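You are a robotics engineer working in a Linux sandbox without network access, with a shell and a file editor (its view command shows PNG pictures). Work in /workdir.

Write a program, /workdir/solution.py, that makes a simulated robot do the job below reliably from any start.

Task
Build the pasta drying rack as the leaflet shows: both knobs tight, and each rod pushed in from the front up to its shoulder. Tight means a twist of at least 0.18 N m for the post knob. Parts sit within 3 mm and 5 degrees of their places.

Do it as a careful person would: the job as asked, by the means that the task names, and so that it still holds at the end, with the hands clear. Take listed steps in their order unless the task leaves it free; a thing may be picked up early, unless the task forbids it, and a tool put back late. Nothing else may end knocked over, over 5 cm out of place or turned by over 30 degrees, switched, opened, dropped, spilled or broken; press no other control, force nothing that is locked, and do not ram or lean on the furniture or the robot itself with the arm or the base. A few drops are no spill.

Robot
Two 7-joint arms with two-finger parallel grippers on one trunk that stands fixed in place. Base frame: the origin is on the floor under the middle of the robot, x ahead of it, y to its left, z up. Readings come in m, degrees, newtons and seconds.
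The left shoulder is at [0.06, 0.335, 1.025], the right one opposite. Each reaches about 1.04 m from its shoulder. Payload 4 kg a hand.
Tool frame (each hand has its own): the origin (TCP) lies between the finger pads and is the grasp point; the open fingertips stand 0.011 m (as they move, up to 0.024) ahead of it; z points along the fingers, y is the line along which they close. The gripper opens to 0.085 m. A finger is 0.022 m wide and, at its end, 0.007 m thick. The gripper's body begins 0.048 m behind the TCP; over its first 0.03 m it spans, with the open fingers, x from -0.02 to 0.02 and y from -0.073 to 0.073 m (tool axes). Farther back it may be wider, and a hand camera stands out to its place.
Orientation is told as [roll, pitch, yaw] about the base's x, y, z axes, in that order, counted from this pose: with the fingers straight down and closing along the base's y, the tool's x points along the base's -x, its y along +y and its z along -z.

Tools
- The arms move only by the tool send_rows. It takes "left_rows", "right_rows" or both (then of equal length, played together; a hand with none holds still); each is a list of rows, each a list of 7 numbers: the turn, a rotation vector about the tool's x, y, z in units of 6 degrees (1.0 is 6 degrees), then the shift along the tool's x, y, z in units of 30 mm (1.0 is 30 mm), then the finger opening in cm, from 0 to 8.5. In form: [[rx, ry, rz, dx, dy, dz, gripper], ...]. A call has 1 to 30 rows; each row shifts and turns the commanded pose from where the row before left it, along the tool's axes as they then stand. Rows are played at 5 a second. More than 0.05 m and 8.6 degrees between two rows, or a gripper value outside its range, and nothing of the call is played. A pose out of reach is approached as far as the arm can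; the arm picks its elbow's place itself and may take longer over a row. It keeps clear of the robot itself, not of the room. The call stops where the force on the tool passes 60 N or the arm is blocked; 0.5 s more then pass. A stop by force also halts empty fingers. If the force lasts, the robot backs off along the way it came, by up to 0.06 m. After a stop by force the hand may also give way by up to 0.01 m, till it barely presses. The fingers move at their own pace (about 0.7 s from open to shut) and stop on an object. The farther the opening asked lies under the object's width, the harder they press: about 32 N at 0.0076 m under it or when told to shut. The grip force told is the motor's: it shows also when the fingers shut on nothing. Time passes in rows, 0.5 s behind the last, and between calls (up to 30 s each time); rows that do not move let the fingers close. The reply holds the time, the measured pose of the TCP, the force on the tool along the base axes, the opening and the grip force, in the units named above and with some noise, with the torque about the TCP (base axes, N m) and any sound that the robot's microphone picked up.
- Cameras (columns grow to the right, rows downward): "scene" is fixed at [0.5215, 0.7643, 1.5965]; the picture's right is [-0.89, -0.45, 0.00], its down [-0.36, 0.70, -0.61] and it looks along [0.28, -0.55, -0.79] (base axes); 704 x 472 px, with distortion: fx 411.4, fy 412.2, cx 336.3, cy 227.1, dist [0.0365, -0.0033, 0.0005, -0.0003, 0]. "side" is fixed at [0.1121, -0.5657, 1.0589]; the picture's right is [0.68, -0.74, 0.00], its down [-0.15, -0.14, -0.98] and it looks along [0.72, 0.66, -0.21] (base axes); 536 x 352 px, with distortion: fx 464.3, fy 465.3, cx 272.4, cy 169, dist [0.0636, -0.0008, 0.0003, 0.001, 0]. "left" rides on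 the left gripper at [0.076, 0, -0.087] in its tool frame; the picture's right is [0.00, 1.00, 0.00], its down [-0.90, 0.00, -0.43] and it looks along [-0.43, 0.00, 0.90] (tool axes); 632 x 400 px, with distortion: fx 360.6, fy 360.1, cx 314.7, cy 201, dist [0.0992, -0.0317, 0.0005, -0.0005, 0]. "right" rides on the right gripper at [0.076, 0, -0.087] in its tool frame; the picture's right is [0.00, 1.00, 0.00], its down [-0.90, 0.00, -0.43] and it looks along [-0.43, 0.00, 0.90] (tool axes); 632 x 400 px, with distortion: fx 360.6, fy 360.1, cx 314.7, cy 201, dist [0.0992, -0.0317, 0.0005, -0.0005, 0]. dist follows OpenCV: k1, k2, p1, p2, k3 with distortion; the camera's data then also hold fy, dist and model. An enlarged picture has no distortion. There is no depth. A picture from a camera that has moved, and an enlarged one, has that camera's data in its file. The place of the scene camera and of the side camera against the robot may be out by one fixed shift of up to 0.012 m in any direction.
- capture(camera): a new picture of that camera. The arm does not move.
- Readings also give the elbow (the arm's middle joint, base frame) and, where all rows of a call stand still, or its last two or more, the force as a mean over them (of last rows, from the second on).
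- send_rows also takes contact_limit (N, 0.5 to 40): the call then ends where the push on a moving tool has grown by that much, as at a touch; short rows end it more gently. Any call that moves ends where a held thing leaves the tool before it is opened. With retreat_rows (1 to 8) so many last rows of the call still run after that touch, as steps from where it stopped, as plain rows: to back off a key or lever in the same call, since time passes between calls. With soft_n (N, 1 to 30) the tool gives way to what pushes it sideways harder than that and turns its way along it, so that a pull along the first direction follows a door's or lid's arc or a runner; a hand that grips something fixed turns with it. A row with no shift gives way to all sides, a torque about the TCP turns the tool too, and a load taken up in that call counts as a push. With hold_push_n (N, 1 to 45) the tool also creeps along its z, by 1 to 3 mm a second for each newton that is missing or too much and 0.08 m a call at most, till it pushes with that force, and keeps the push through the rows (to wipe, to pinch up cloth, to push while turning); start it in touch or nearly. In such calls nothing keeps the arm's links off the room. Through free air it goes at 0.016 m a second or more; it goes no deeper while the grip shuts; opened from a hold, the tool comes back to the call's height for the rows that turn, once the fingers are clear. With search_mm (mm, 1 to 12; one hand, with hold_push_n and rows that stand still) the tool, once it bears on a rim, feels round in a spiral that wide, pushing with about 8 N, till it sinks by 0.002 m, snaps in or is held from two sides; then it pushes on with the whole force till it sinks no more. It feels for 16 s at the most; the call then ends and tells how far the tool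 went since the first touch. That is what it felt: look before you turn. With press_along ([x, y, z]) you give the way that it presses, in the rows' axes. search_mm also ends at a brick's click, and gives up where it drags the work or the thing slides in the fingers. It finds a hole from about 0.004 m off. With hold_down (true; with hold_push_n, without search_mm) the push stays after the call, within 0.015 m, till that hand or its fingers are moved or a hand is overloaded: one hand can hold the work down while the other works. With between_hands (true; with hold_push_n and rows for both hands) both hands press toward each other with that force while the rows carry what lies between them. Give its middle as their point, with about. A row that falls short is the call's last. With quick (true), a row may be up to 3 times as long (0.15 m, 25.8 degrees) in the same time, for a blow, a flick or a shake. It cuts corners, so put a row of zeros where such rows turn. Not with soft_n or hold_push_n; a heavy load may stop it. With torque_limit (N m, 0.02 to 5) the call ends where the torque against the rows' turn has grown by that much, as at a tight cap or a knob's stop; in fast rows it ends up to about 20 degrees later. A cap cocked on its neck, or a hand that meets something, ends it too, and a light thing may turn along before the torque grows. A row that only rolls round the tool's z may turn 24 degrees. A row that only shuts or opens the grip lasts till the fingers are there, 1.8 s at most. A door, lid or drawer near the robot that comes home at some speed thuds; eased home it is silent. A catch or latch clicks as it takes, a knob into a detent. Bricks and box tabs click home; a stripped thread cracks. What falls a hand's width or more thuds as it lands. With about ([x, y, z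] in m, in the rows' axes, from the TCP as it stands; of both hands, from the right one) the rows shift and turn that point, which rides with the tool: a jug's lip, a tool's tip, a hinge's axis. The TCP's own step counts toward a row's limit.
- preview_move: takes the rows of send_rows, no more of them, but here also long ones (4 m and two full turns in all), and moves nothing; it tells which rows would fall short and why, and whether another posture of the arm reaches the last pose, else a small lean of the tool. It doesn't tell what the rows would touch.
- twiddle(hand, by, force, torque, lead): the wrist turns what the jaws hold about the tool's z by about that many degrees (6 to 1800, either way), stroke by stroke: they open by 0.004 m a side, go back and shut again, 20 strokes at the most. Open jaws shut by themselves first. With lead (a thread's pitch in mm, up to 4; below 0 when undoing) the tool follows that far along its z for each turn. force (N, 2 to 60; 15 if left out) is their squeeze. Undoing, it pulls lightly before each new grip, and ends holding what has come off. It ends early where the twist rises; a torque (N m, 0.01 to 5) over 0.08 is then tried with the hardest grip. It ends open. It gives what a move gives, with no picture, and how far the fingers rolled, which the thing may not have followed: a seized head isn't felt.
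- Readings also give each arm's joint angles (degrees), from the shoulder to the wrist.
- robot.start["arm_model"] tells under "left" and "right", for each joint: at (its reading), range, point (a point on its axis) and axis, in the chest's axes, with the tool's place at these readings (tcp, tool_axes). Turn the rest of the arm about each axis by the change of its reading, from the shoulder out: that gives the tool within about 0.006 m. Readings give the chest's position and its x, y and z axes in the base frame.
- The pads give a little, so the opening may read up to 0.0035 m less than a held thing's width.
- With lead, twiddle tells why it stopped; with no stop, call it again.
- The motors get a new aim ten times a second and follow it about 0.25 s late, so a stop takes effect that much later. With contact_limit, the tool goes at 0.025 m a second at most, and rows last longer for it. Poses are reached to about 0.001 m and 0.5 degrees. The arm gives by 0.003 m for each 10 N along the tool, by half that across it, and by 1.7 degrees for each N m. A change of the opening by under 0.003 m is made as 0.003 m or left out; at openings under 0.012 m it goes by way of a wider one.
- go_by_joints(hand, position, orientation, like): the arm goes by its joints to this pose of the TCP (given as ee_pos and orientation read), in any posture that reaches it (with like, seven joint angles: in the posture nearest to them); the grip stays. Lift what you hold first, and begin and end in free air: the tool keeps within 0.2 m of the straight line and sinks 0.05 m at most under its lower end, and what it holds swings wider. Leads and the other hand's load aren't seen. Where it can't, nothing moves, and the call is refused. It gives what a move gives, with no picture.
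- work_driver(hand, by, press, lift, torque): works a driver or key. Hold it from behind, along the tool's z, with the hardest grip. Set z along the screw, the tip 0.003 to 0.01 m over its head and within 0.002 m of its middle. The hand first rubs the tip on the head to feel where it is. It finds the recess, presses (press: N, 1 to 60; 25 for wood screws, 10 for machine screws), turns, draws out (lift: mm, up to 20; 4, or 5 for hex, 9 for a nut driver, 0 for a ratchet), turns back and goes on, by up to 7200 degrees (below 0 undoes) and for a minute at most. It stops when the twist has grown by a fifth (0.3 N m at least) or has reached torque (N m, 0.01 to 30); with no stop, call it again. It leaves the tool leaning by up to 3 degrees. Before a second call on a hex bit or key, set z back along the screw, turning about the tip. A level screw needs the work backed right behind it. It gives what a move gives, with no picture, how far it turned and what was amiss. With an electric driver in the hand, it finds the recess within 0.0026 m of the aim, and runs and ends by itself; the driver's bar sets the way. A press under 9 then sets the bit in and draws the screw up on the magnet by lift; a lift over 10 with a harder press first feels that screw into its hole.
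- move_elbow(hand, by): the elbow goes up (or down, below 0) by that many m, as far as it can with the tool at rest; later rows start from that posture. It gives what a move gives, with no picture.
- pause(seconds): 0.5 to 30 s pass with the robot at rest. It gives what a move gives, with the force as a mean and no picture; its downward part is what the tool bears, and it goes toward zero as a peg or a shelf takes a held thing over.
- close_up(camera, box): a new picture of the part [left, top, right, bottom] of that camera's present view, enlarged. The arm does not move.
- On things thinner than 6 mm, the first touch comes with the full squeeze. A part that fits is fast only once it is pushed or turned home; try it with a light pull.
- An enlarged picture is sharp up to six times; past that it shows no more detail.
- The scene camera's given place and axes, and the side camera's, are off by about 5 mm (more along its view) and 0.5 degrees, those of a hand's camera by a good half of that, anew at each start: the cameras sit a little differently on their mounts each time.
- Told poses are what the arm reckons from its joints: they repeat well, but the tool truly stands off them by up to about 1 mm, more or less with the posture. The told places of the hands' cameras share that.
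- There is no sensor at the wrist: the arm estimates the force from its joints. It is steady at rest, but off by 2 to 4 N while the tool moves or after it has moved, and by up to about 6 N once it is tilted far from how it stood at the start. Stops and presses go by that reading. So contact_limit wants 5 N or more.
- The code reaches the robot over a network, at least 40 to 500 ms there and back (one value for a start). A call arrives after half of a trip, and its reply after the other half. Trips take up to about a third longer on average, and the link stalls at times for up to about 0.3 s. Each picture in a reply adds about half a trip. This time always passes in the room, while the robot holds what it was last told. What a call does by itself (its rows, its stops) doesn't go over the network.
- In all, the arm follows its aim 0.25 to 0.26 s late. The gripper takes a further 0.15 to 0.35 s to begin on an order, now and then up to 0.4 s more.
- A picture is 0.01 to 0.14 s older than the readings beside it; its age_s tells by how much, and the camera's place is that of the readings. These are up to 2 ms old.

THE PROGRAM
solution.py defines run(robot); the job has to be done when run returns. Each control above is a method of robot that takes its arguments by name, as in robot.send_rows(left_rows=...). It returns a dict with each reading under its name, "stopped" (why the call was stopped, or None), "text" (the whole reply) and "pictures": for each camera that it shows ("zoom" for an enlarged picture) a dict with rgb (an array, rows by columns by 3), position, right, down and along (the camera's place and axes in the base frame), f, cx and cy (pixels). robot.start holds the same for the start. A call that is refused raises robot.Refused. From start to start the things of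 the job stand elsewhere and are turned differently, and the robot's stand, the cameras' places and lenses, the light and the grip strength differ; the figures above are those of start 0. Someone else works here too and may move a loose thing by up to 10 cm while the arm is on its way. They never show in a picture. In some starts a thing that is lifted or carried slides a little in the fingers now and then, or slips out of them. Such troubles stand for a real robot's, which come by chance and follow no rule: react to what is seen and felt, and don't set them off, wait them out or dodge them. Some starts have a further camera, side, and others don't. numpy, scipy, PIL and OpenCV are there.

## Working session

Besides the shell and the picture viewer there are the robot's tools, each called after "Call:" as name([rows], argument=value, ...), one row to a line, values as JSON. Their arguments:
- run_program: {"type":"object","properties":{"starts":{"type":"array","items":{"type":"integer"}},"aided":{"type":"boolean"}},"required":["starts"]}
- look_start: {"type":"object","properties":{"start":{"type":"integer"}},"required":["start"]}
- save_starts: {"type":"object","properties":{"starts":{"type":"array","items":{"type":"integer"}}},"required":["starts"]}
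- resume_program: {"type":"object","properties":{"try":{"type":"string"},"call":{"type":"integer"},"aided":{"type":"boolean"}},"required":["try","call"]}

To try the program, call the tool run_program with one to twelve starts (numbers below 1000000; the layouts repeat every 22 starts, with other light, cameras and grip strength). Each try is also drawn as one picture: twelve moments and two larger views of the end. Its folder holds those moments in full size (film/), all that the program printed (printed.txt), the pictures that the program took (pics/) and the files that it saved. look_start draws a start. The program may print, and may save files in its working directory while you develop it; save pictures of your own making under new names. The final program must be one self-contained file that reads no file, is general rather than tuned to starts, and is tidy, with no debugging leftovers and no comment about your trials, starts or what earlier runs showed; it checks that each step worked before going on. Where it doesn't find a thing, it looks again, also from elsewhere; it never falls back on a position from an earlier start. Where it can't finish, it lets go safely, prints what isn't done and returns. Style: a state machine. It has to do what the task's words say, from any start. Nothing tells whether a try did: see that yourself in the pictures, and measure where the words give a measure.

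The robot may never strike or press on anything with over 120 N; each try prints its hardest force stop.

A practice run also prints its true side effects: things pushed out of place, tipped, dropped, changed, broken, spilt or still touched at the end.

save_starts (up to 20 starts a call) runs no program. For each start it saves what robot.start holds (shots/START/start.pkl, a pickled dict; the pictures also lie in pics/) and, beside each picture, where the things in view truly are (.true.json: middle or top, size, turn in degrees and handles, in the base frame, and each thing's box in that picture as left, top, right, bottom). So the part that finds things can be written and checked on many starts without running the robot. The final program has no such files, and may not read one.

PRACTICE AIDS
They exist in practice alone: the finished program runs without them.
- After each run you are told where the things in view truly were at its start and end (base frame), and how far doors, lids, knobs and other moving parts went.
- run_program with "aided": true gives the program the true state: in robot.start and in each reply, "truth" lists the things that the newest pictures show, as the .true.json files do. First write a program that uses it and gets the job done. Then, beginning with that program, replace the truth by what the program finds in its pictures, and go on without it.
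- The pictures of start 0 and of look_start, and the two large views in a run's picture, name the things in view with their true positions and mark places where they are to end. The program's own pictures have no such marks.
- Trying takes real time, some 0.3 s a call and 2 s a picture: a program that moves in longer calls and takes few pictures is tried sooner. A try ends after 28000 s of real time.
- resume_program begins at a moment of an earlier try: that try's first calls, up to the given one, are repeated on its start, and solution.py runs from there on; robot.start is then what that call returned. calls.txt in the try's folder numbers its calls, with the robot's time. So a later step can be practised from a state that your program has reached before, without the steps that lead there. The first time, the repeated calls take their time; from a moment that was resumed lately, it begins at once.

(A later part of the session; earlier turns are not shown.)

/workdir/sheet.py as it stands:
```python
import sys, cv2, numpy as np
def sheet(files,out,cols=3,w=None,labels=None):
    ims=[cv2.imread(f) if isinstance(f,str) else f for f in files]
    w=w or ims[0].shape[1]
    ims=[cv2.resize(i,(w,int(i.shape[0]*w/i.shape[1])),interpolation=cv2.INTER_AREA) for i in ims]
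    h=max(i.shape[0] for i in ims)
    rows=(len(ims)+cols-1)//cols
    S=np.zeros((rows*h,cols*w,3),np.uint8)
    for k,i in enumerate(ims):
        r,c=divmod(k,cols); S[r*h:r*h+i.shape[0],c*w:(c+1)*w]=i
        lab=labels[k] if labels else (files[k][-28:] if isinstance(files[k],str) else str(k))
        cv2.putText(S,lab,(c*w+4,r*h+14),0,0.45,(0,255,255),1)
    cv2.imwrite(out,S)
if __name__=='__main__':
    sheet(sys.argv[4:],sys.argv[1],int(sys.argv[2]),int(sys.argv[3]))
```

```bash
cd /workdir && awk '/#19 call/,/#25 call/' runs/033_start36/log.txt | cut -c1-170; echo; awk '/#49 call/,/#70 call/' runs/033_start26/log.txt | cut -c1-150
```

```text
[289s cpu 31] #19 call 141 == insert beam
    fit18 beam 0.87 [-0.3 -0.1 -1. ] [ 0.  -0.   0.2] | post 0.86 [-1.2 -0.  -0. ] [-0.1 -0.2  0.1] | post 0.73 [-1.1 -0.9 -0. ] [ 0.2 -0.3 -0.2]
    glance [29.9  1.7  0.5 29.  30.7]
    fit19 beam 0.87 [-0.1 -0.2 -0.8] [-0.  -0.   0.3] | post 0.88 [-1.3  0.1 -0. ] [-0.1 -0.2  0.1] | post 0.73 [-1.1 -0.8 -0. ] [ 0.1 -0.3 -0.2]
    glance [26.5  1.9  0.4 26.8 26.1]
    ! right send_rows ['stopped in row 8 (right hand): the force on the tool changed by as much as was asked; the commanded pose now l'] [0.8, 3.3, -0.6]
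[300s cpu 31] #20 call 152 == release beam
[303s cpu 31] #21 call 154 == verify beam
    fit20 beam 0.18 [ 1.4  0.3 -1.7] [-0.4 -0.2 -0.2] | post 0.78 [-0.6  0.3 -0. ] [ 0.1 -0.2  0.1] | post 0.68 [-0.6 -0.   0. ] [-0.  -0.   0.1]
    fit21 beam 0.18 [-10.6  -6.   -0.8] [ 1.1 -0.2  1.2] | post 0.86 [ 0.5 -0.6  0. ] [ 0.2  0.2 -0.2] | post 0.82 [ 0.6 -0.6  0. ] [ 0.3 -0.   0. ]
beam: the beam does not sit in its place
[331s cpu 32] #22 call 166 == recover beam
    fit22 rod rest 0.78/0.2 | beam 0.36/2.4 | knob 0.86/0.5 | knob 0.86/1.1 | rod 0.94/0.3 | rod 0.92/0.7 | rod 0.93/0.5 | rod 0.94/0.4 | rod 0.93/0.4 | rod 0.93/0.4
    adopted [('beam', array([847.8,  55.5, 974.8]))]
    fit23 rod rest 0.78/1.0 | knob 0.87/0.1 | knob 0.85/0.5 | rod 0.94/0.1 | rod 0.92/0.1 | rod 0.93/0.0 | rod 0.94/0.0 | rod 0.93/0.0 | rod 0.93/0.0 | beam 0.83/1.1
[374s cpu 36] #23 call 191 == pick beam
    begin right cost 0.18 idx 1 [ 26.  61. -23.  91. -29. -72. -58.] [762.6  43.  974.8]
    fit24 beam 0.92/2.5
    take right cost 0.29 at [ 0. 12. -0.] z [ -0. -10.   0.] open 44
    gap 0.0279 24.7
    load25 0.86 [-0.1  1.4 -0.4] [ 0.  -0.3 -0.2]
[391s cpu 37] #24 call 200 == bring beam
    begin right cost 0.12 idx 1 [ 24.  58. -24.  75. -34. -56. -47.] [ 836.4   54.9 1057.3]
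[392s cpu 37] #25 call 201 == line_up beam

[957s cpu 76] #49 call 465 == pick right knob
    begin right cost 0.28 idx 20 [ 30.  61. -23.  53. -10.  63.  84.] [492.3 205.5 844.8]
    fit42 knob 0.85/1.3
    take right cost 3.22 at [ 2.   0.  28.9] z [-5.   0.  -8.7] open 47
    gap 0.0292 35.6
    load43 0.75 [-18.7   1.3  17.7] [ 0.  56.2 -0.1]
[979s cpu 77] #50 call 475 == bring right knob
    begin right cost 3.07 idx 60 [ 15.  15. -32.  92.  24.  54. 143.] [ 497.3  -40.  1076.3]
[984s cpu 77] #51 call 476 == line_up right knob
    load44 0.20 [0. 0. 0.] [0. 0. 0.]
    fit45 knob 0.18 [ 0.4  0.2 -2.5] [ 0.2 -0.5  0. ] | beam 0.88 [-0.   1.5  0. ] [-0.   0.1 -0.1]
right knob: the knob is not seen before its place
[1011s cpu 81] #52 call 489 == recover right knob
[1011s cpu 81] #53 call 489 == bring right knob
    begin right cost 2.86 idx 60 [ 15.  15. -32.  92.  24.  54. 143.] [ 497.3  -40.  1076.3]
[1024s cpu 81] #54 call 493 == line_up right knob
    load46 0.23 [0. 0. 0.] [0. 0. 0.]
    fit47 knob 0.17 [ 0.2 -0.1 -2.2] [ 0.  -0.2 -0. ] | beam 0.90 [0.3 1.3 0.1] [-0.   0.1 -0.1]
right knob: the knob is not seen before its place
[1043s cpu 82] #55 call 503 == recover right knob
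[1043s cpu 82] #56 call 503 == bring right knob
    begin right cost 3.07 idx 37 [ -9.  18. -57.  93.  25.  52. 158.] [ 501.2  -47.7 1076.3]
[1058s cpu 82] #57 call 507 == line_up right knob
    load48 0.23 [0. 0. 0.] [0. 0. 0.]
    fit49 knob 0.19 [ 1.5  0.9 -3.2] [-0.2  0.3 -0. ] | beam 0.87 [-0.2  1.5  0.1] [-0.   0.1 -0. ]
right knob: the knob is not seen before its place
[1085s cpu 86] #58 call 519 == recover right knob
    begin right cost 0.56 idx 2 [ 28.  42. -30.  98.  61.  31. 112.] [502.   82.4 843.9]
    fit50 rod rest 0.82/1.3 | knob 0.09/6.3 | rod 0.94/0.0 | rod 0.93/0.1 | rod 0.92/0.3 | rod 0.93/0.1 | rod 0.89/0.1 | rod 0.91/0.1
    adopted []
    adopted [('knob', array([511.4,  92.7, 755.2]))]
    fit51 rod rest 0.82/1.3 | rod 0.94/0.1 | rod 0.93/0.2 | rod 0.92/0.1 | rod 0.93/0.1 | rod 0.89/0.1 | rod 0.91/0.1 | knob 0.82/0.5
[1167s cpu 92] #59 call 559 == pick right knob
    begin left cost 0.77 idx 0 [ 55.  42.   0. 107.  64.  50.  42.] [495.4  82.3 843.2]
    fit52 knob 0.47/2.0
    take left cost 4.75 at [12.   0.  37.5] z [-7.1  0.  -7.1] open 47
    gap 0.0304 35.6
    load53 0.68 [ 1.9  0.4 -1.4] [-0.  -0.1 -0. ]
[1188s cpu 93] #60 call 568 == bring right knob
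    begin left cost 3.23 idx 67 [  1.  16. -32. 102. -27.  26.  49.] [ 522.1  -18.4 1078.4]
[1196s cpu 93] #61 call 570 == line_up right knob
    load54 0.71 [ 2.  -0.5  0.8] [ 0.3 11.   0.2]
[1201s cpu 94] #62 call 574 == bring right knob
    begin left cost 2.47 idx 0 [ 45.  29. -18.  72.  43.  75. -87.] [ 518.1  -32.2 1080. ]
[1211s cpu 94] #63 call 576 == line_up right knob
    load55 0.69 [-0.1  0.3  0.9] [-0.  -0.8  0. ]
    fit56 knob 0.80 [-0.5  0.1 -0.4] [ 0.4 -0.   0. ] | beam 0.88 [1.2 0.5 0.4] [-0.   0.  -0.1]
[1247s cpu 113] #64 call 587 == insert right knob
    fit57 knob 0.74 [-0.2 -0.1  0.6] [0.  0.1 0. ] | beam 0.91 [ 0.2 -0.2  0.2] [-0.   0.   0.1]
    glance [11.4  0.5  0.5]
right knob: the knob is not over the stud
[1256s cpu 113] #65 call 594 == recover right knob
[1256s cpu 113] #66 call 594 == bring right knob
    begin left cost 2.24 idx 47 [ 38.  23. -21.  82.  43.  63. -75.] [ 518.6  -28.5 1081.5]
[1259s cpu 113] #67 call 596 == line_up right knob
    load58 0.73 [ 0.5  0.4 -0.1] [ 0. -0.  0.]
    fit59 knob 0.68 [-0.1  0.1 -0.4] [ 0.2 -0.1  0. ] | beam 0.87 [ 0.3 -0.4  0.1] [-0. -0. -0.]
[1283s cpu 116] #68 call 608 == insert right knob
    fit60 knob 0.54 [ 0.3 -0.1 -0.1] [ 0.1 -1.1  0. ] | beam 0.76 [ 0.2 -0.4  0. ] [-0.   0.   0.2]
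    glance [10.9  0.6  1.3]
right knob: the knob is not over the stud
[1291s cpu 117] #69 call 615 == recover right knob
[1291s cpu 117] #70 call 615 == bring right knob
```

```bash
cd /workdir && awk '/#94 call/,/#112 call/' runs/033_start37/log.txt | cut -c1-150 | grep -v "begin\|gap 0"; grep "home rod" runs/033_start37/log.txt | tr '\n' ' ' | sed 's/ *home rod//g'
```

```text
[1898s cpu 81] #94 call 934 == pick rod 3
    fit86 rod rest 0.41/5.8 | rod 0.78/0.3 | rod 0.79/0.7 | rod 0.78/0.2 | rod 0.88/0.5
    take right cost 1.16 at [ 13.8   0.  -22. ] z [-10.   0.   0.] open 27
    load87 0.85 [0.1 0.3 1.9] [ 0.  -1.5 -0.2]
[1914s cpu 82] #95 call 945 == bring rod 3
[1919s cpu 82] #96 call 947 == line_up rod 3
    load88 0.82 [ 0.2 -0.1 -0.6] [ 0.   1.5 -0.1]
    fit89 rod 0.76 [ 0.2 -0.   0.2] [ 0.1  0.1 -0. ] | beam 0.87 [-0.   1.2 -0.1] [-0.  0. -0.]
[1945s cpu 88] #97 call 959 == insert rod 3
    fit90 rod 0.84 [-0.7  0.4 -0.2] [0.1 0.2 0.1] | beam 0.68 [-0.2  0.3 -0.1] [-0.  0. -0.]
    glance [116.9   0.7   0.5]
    fit91 rod 0.81 [-0.1  0.3 -0.3] [0.3 0.8 0.5] | beam 0.64 [-0.2  0.2 -0.1] [-0.  0. -0.]
    glance [85.2  0.8  0.9]
    fit92 rod 0.82 [-0.2 -0.9  0.5] [0.  0.1 0.3] | beam 0.80 [ 0.9 -0.8 -0. ] [-0.  0. -0.]
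    glance [31.3  0.7  0.4]
    ! right send_rows ['stopped in row 5 (right hand): the force on the tool changed by as much as was asked; the commanded pose now l'] [-0.9, -2.1, 
[1959s cpu 89] #98 call 972 == release rod 3
[1962s cpu 89] #99 call 974 == verify rod 3
    fit93 rod 0.79 [-0.7 -1.7 -0.6] [-0.9 -2.8 -1.2] | beam 0.79 [-0.7  0.  -0. ] [ 0. -0.  0.]
    home rod 3 False [17.4  1.8  3. ]
    fit94 rod 0.80 [0.1 0.1 0.6] [-0.1 -0.2 -0.3] | beam 0.81 [ 0.1 -0.4 -0. ] [ 0.  -0.   0.1]
    home rod 3 False [17.6  1.5  3.4]
rod 3: the rod does not sit in its place
[1985s cpu 89] #100 call 986 == recover rod 3
    fit95 rod rest 0.58/1.1 | rod 0.92/1.2 | rod 0.87/0.9 | rod 0.89/1.2 | rod 0.82/1.7
    fit96 rod rest 0.59/0.7 | rod 0.92/0.3 | rod 0.87/0.4 | rod 0.88/0.9 | rod 0.83/1.5
[2018s cpu 92] #101 call 1007 == pick rod 3
    fit97 rod rest 0.54/1.2 | rod 0.86/1.5 | rod 0.85/0.4
    take left cost 0.92 at [ 16.1   0.  -27.9] z [-9.4  0.   3.4] open 27
    ! left send_rows ['stopped in row 4 (left hand): the force on the tool changed by as much as was asked; the commanded pose now li'] [1.4, -1.3, 1.
[2032s cpu 92] #102 call 1014 == release rod 3
[2035s cpu 92] #103 call 1016 == verify rod 3
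    fit98 rod 0.85 [-0.6  0.5 -0.6] [-0.2 -0.6  0.1] | beam 0.90 [-0.3  0.   0. ] [ 0.  -0.  -0.1]
    home rod 3 False [10.9  1.3  3.5]
    fit99 rod 0.80 [0.1 0.2 0.1] [ 0.   0.1 -0.1] | beam 0.79 [ 0.1 -0.  -0. ] [ 0.  -0.   0.1]
    home rod 3 False [10.9  1.3  3.5]
rod 3: the rod does not sit in its place
[2056s cpu 93] #104 call 1028 == recover rod 3
    fit100 rod rest 0.63/1.8 | rod 0.93/0.3 | rod 0.87/0.4 | rod 0.92/1.4 | rod 0.82/2.1
    fit101 rod rest 0.64/2.3 | rod 0.93/0.1 | rod 0.88/0.1 | rod 0.92/1.3 | rod 0.81/1.6
[2088s cpu 95] #105 call 1049 == pick rod 3
    fit102 rod 0.85/0.9
    take left cost 1.19 at [ 16.1   0.  -27.9] z [-9.4  0.   3.4] open 27
    ! left send_rows ['stopped in row 4 (left hand): the force on the tool changed by as much as was asked; the commanded pose now li'] [-0.2, 1.5, 0.
[2101s cpu 95] #106 call 1056 == release rod 3
[2104s cpu 95] #107 call 1058 == verify rod 3
    fit103 rod 0.83 [0.1 0.  0.1] [-0.1 -0.4 -0.2] | beam 0.88 [ 0.3 -0.1  0. ] [ 0. -0. -0.]
    home rod 3 False [5.8 1.1 3.8]
    fit104 rod 0.85 [ 0.4  0.  -0.5] [0.2 0.3 0.1] | beam 0.88 [0.  0.4 0.1] [-0.  0. -0.]
    home rod 3 False [5.4 1.3 3.4]
rod 3: the rod does not sit in its place
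[2132s cpu 96] #108 call 1071 == recover rod 3
    fit105 rod rest 0.66/2.2 | rod 0.91/0.4 | rod 0.88/0.6 | rod 0.92/1.7 | rod 0.77/2.0
    fit106 rod rest 0.65/1.8 | rod 0.91/0.1 | rod 0.88/0.2 | rod 0.92/1.7 | rod 0.77/1.9
[2166s cpu 98] #109 call 1094 == pick rod 3
    fit107 rod 0.80/0.8
    take left cost 1.20 at [ 16.1   0.  -27.9] z [-9.4  0.   3.4] open 27
    ! left send_rows ['stopped in row 3 (left hand): the force on the tool changed by as much as was asked; the commanded pose now li'] [-0.1, 1.4, 1.
[2180s cpu 98] #110 call 1101 == release rod 3
[2183s cpu 98] #111 call 1103 == verify rod 3
    fit108 rod 0.79 [-0.9  0.6 -0.4] [-0.2 -0.6 -0. ] | beam 0.85 [ 1.  -0.4  0. ] [-0.  0. -0.]
    home rod 3 False [1.7 1.7 4. ]
    fit109 rod 0.84 [ 1.6 -0.3  0.4] [0.5 0.6 0.4] | beam 0.85 [-0.3 -0.7  0. ] [0. 0. 0.]
    home rod 3 True [-0.1  1.7  3.2]
[2209s cpu 99] #112 call 1115 == pick rod 4
 1 False [1.9 0.8 2.3] 1 False [2.  1.1 2. ] 1 False [2.1 3.5 2.6] 1 True [0.4 0.9 2.2] 2 True [-0.1  0.8  2.3] 3 False [17.4  1.8  3. ] 3 False [17.6  1.5  3.4] 3 False [10.9  1.3  3.5] 3 False [10.9  1.3  3.5] 3 False [5.8 1.1 3.8] 3 False [5.4 1.3 3.4] 3 False [1.7 1.7 4. ] 3 True [-0.1  1.7  3.2] 4 True [0.1 0.8 2.5] 5 True [0.5 1.3 2.4] 6 True [0.8 1.1 2.9] 1 False [2.6 1.5 2.4] 2 True [0.8 1.  2.4] 3 True [0.6 1.4 3.1] 4 True [0.4 0.9 2.6] 5 True [0.2 1.  2.4] 6 True [0.5 0.8 3. ] 1 False [2.9 0.8 2.5] 1 False [2.  3.1 3.3] 1 True [0.8 0.6 3.1] 1 True [0.6 1.6 3. ] 2 True [1.  1.1 2.4] 3 True [0.6 1.4 3.2] 4 True [0.5 0.9 2.6] 5 True [0.2 1.1 2.4] 6 True [0.5 0.9 3. ] 
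```

```bash
cd /workdir && python3 sheet.py /tmp/a.jpg 1 1264 runs/033_start37/fit92.jpg runs/033_start37/fit93.jpg runs/033_start37/fit94.jpg && python3 sheet.py /tmp/b.jpg 1 1264 runs/033_start26/fit44.jpg runs/033_start26/fit46.jpg runs/033_start26/fit43.jpg; grep "stopped in" runs/033_start37/log.txt | cut -c130-
```

```text
now l'] [-0.9, -2.1, -1.6]
w li'] [1.4, -1.3, 1.4]
w li'] [-0.2, 1.5, 0.3]
w li'] [-0.1, 1.4, 1.4]
```

View /tmp/a.jpg

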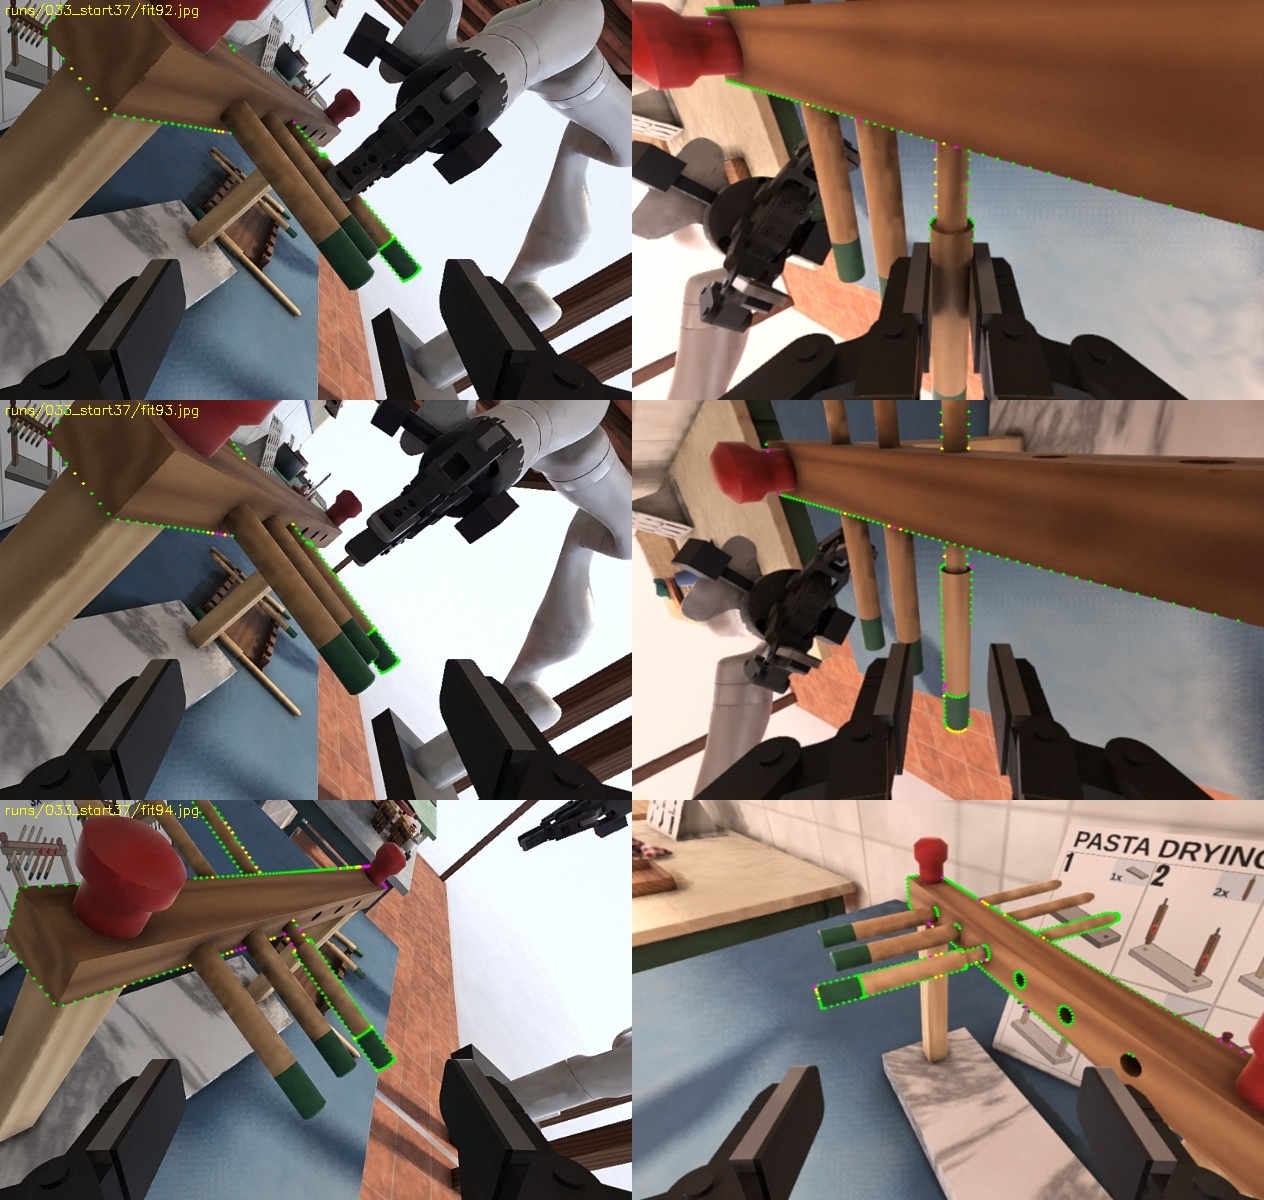

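View /tmp/b.jpg

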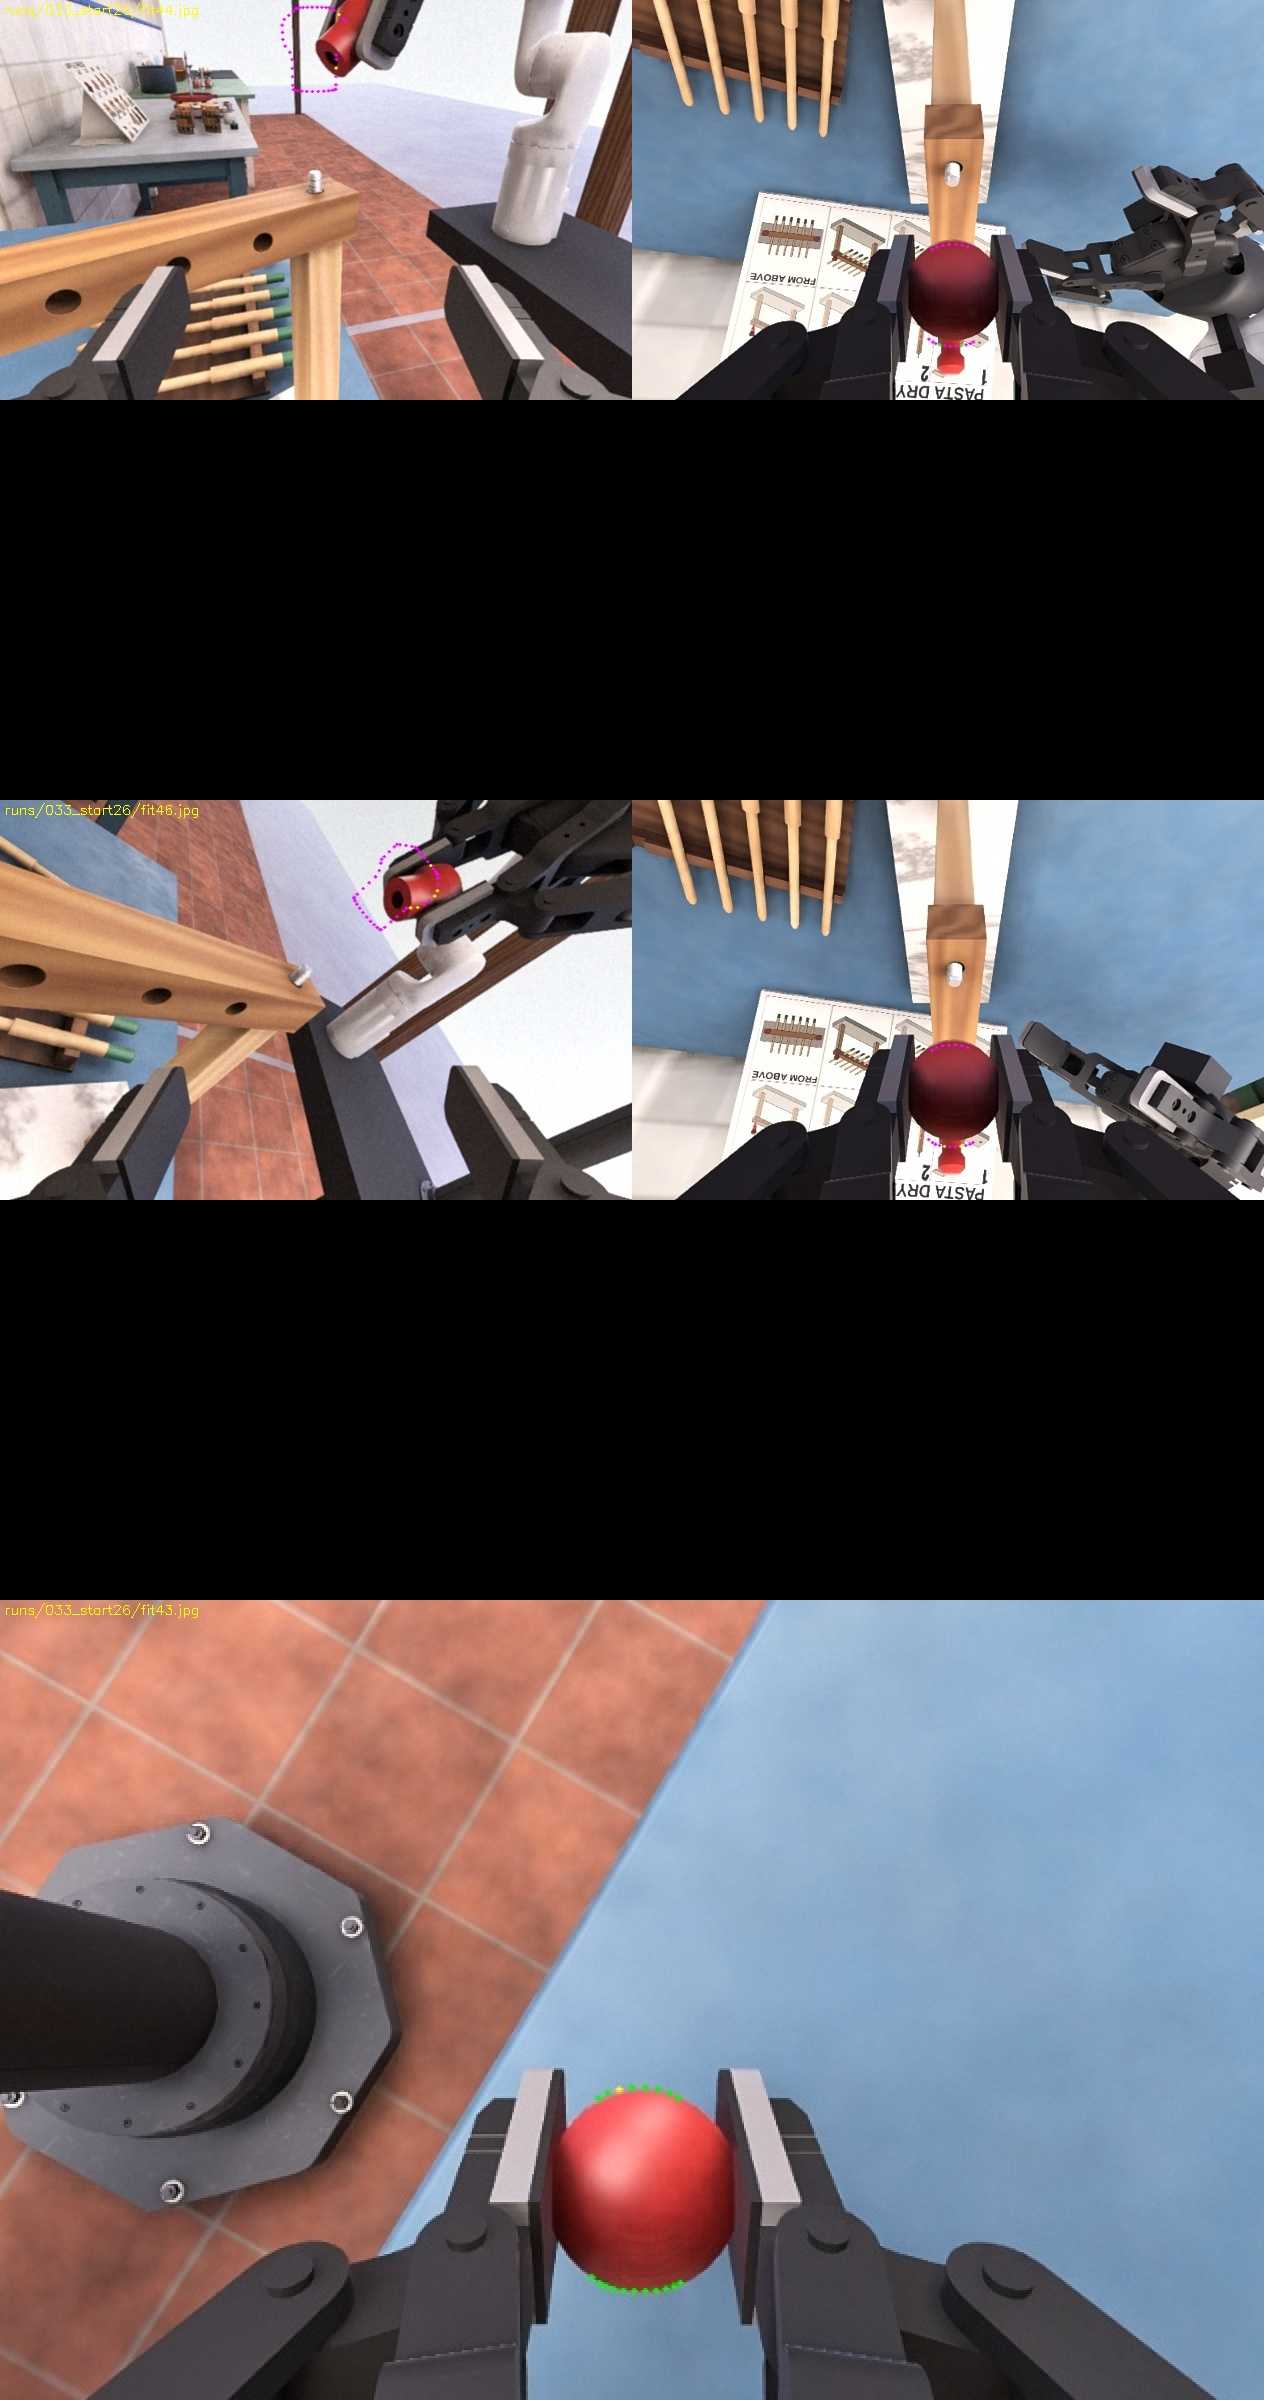

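```bash
cd /workdir && awk '/#20 call/,/#36 call/' runs/033_start37/log.txt | cut -c1-150 | grep -v "gap 0"; grep -h "insert .* knob" -A2 runs/03[23]_start*/log.txt | grep glance | tr '\n' ' ' | sed 's/ *glance//g'; echo; awk '/#4 call/,/#6 call/' runs/033_start25/log.txt | cut -c1-150
```

```text
[297s cpu 34] #20 call 146 == pick right knob
    begin right cost 0.31 idx 19 [  4.  65. -45.  67.  -6.  48.  86.] [562.2 123.5 845.4]
    fit20 knob 0.70/0.1 | knob 0.79/1.7
    take right cost 3.55 at [ 5.   0.  30.5] z [-7.1  0.  -7.1] open 47
    load21 0.75 [-17.3   0.7  21.4] [ 0.1 72.4 -0.1]
[322s cpu 35] #21 call 160 == bring right knob
    begin right cost 3.46 idx 36 [  -2.   55.  -68.   36. -144.  -85.   38.] [ 699.8  -51.4 1080.8]
    REFUSED gaps [300.5 436.5] 300 [  4.  59. -46.  67.  -4.  46.  86.] [   9.   32.  -15.   53.  -13.   79. -128.]
right knob: go_by_joints was refused: it found no way there; nothing moved
[326s cpu 37] #22 call 162 == recover right knob
[326s cpu 37] #23 call 162 == bring right knob
    begin right cost 3.47 idx 36 [  -2.   55.  -68.   36. -144.  -85.   38.] [ 699.8  -51.4 1080.8]
    REFUSED gaps [300.5 436.5] 300 [  4.  59. -46.  67.  -4.  46.  86.] [   9.   32.  -15.   53.  -13.   79. -128.]
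right knob: go_by_joints was refused: it found no way there; nothing moved
[326s cpu 38] #24 call 163 == recover right knob
[326s cpu 38] #25 call 163 == bring right knob
    begin right cost 3.64 idx 36 [  -2.   55.  -68.   36. -144.  -85.   38.] [ 699.8  -51.4 1080.8]
right knob: the right arm finds no free way
[326s cpu 40] #26 call 163 == recover right knob
    begin right cost 0.12 idx 8 [ 21.  56. -12.  61. -19.  66. -80.] [548.6  69.2 847.8]
    fit22 rod rest 0.62/0.5 | knob 0.80/1.0 | knob 0.15/9.7 | rod 0.94/0.7 | rod 0.93/0.4 | rod 0.92/0.3 | rod 0.91/0.2 | rod 0.90/0.9 | rod 0.79/1.1
    adopted []
    adopted [('knob', array([546.4,  91.1, 755.3]))]
    fit23 rod rest 0.62/0.7 | knob 0.80/0.1 | rod 0.94/0.3 | rod 0.93/0.3 | rod 0.92/0.3 | rod 0.91/0.3 | rod 0.90/0.8 | rod 0.79/0.8 | knob 0.67/0.9
[416s cpu 47] #27 call 202 == pick right knob
    begin right cost 0.85 idx 0 [  36.   57.  -12.   53.   12.   71. -104.] [549.9  84.8 841.6]
    fit24 knob 0.62/2.7
[434s cpu 48] #28 call 206 == pick right knob
    begin right cost 1.03 idx 0 [  36.   57.  -12.   53.   12.   71. -100.] [550.5  84.2 841.6]
    fit25 knob 0.67/2.4
    take right cost 4.55 at [10.9  0.  25.5] z [-10.   0.   0.] open 47
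    load26 0.78 [-1.3  0.3  4. ] [ 0.   1.9 -0. ]
[447s cpu 49] #29 call 216 == bring right knob
    begin right cost 2.99 idx 24 [ -6.  51. -13.  83.  85. -68. -45.] [ 705.4  -30.7 1070.8]
[459s cpu 49] #30 call 219 == line_up right knob
    load27 0.81 [ 0.8 -0.  -2.3] [-0.   7.  -0.1]
[472s cpu 50] #31 call 226 == bring right knob
    begin right cost 2.32 idx 24 [ -6.  48. -13.  81.  92. -62. -53.] [ 706.5  -27.4 1071.4]
[487s cpu 50] #32 call 232 == line_up right knob
    load28 0.84 [-0.5 -0.1 -0.5] [-0.   2.7  0. ]
    fit29 knob 0.84 [0.3 0.1 0. ] [ 0.5 -0.2 -0. ] | beam 0.87 [0.3 0.3 0.1] [-0.  0. -0.]
[520s cpu 52] #33 call 249 == insert right knob
    fit30 knob 0.76 [0.  0.1 0.2] [-0.5  0.2 -0. ] | beam 0.90 [ 0.5  1.2 -0. ] [ 0. -0. -0.]
    glance [10.6  1.3  0.3]
right knob: the knob is not over the stud
[527s cpu 52] #34 call 256 == recover right knob
[527s cpu 52] #35 call 256 == bring right knob
    begin right cost 2.33 idx 25 [  0.  56.  -0.  57. 100. -82. -68.] [ 709.5  -26.7 1072.5]
[529s cpu 52] #36 call 257 == line_up right knob
 [8.3 0.6 0.8] [10.1  0.8  0.3] [7.1 0.7 0.3] [7.9 0.9 1.4] [7.1 0.8 0.6] [7.8 1.1 0.9] [11.5  1.5  2.4] [11.1  0.1  0.4] [7.6 1.4 1.1] [7.3 0.4 0.9] [11.4  0.5  0.5] [10.9  0.6  1.3] [7.6 0.8 0.4] [7.2 1.7 1.8] [7.3 1.1 0. ] [10.6  1.3  0.3] [7.3 1.  1.1] [11.2  0.8  1. ] [7.7 1.  1. ] 
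[141s cpu 25] #4 call 51 == line_up right post
    load5 0.86 [-0.4 -0.  -0.3] [-0.2 -0.5  0.1]
    REFUSED gaps [36.1 48.5] 21 [ 26.  35. -50.  64. -59. -17.  90.] [  69.   32.  -23.   66. -123.  -62.   90.]
    REFUSED gaps [136.9  60.8] 50 [  83.   38.   11.   45. -106.  -35.   51.] [  78.   76.   31.   51. -138.  -79.   22.]
    REFUSED gaps [136.9  58.2] 58 [  83.   38.   11.   45. -106.  -35.   51.] [  78.   62.   10.   45. -109.  -64.   28.]
    fit6 post 0.90 [ 0.4  0.1 -0.7] [0.  0.1 0.1] | foot 0.90 [0.  0.3 0. ] [-0.  0. -0.]
[186s cpu 35] #5 call 69 == insert right post
[191s cpu 35] #6 call 73 == release right post
```

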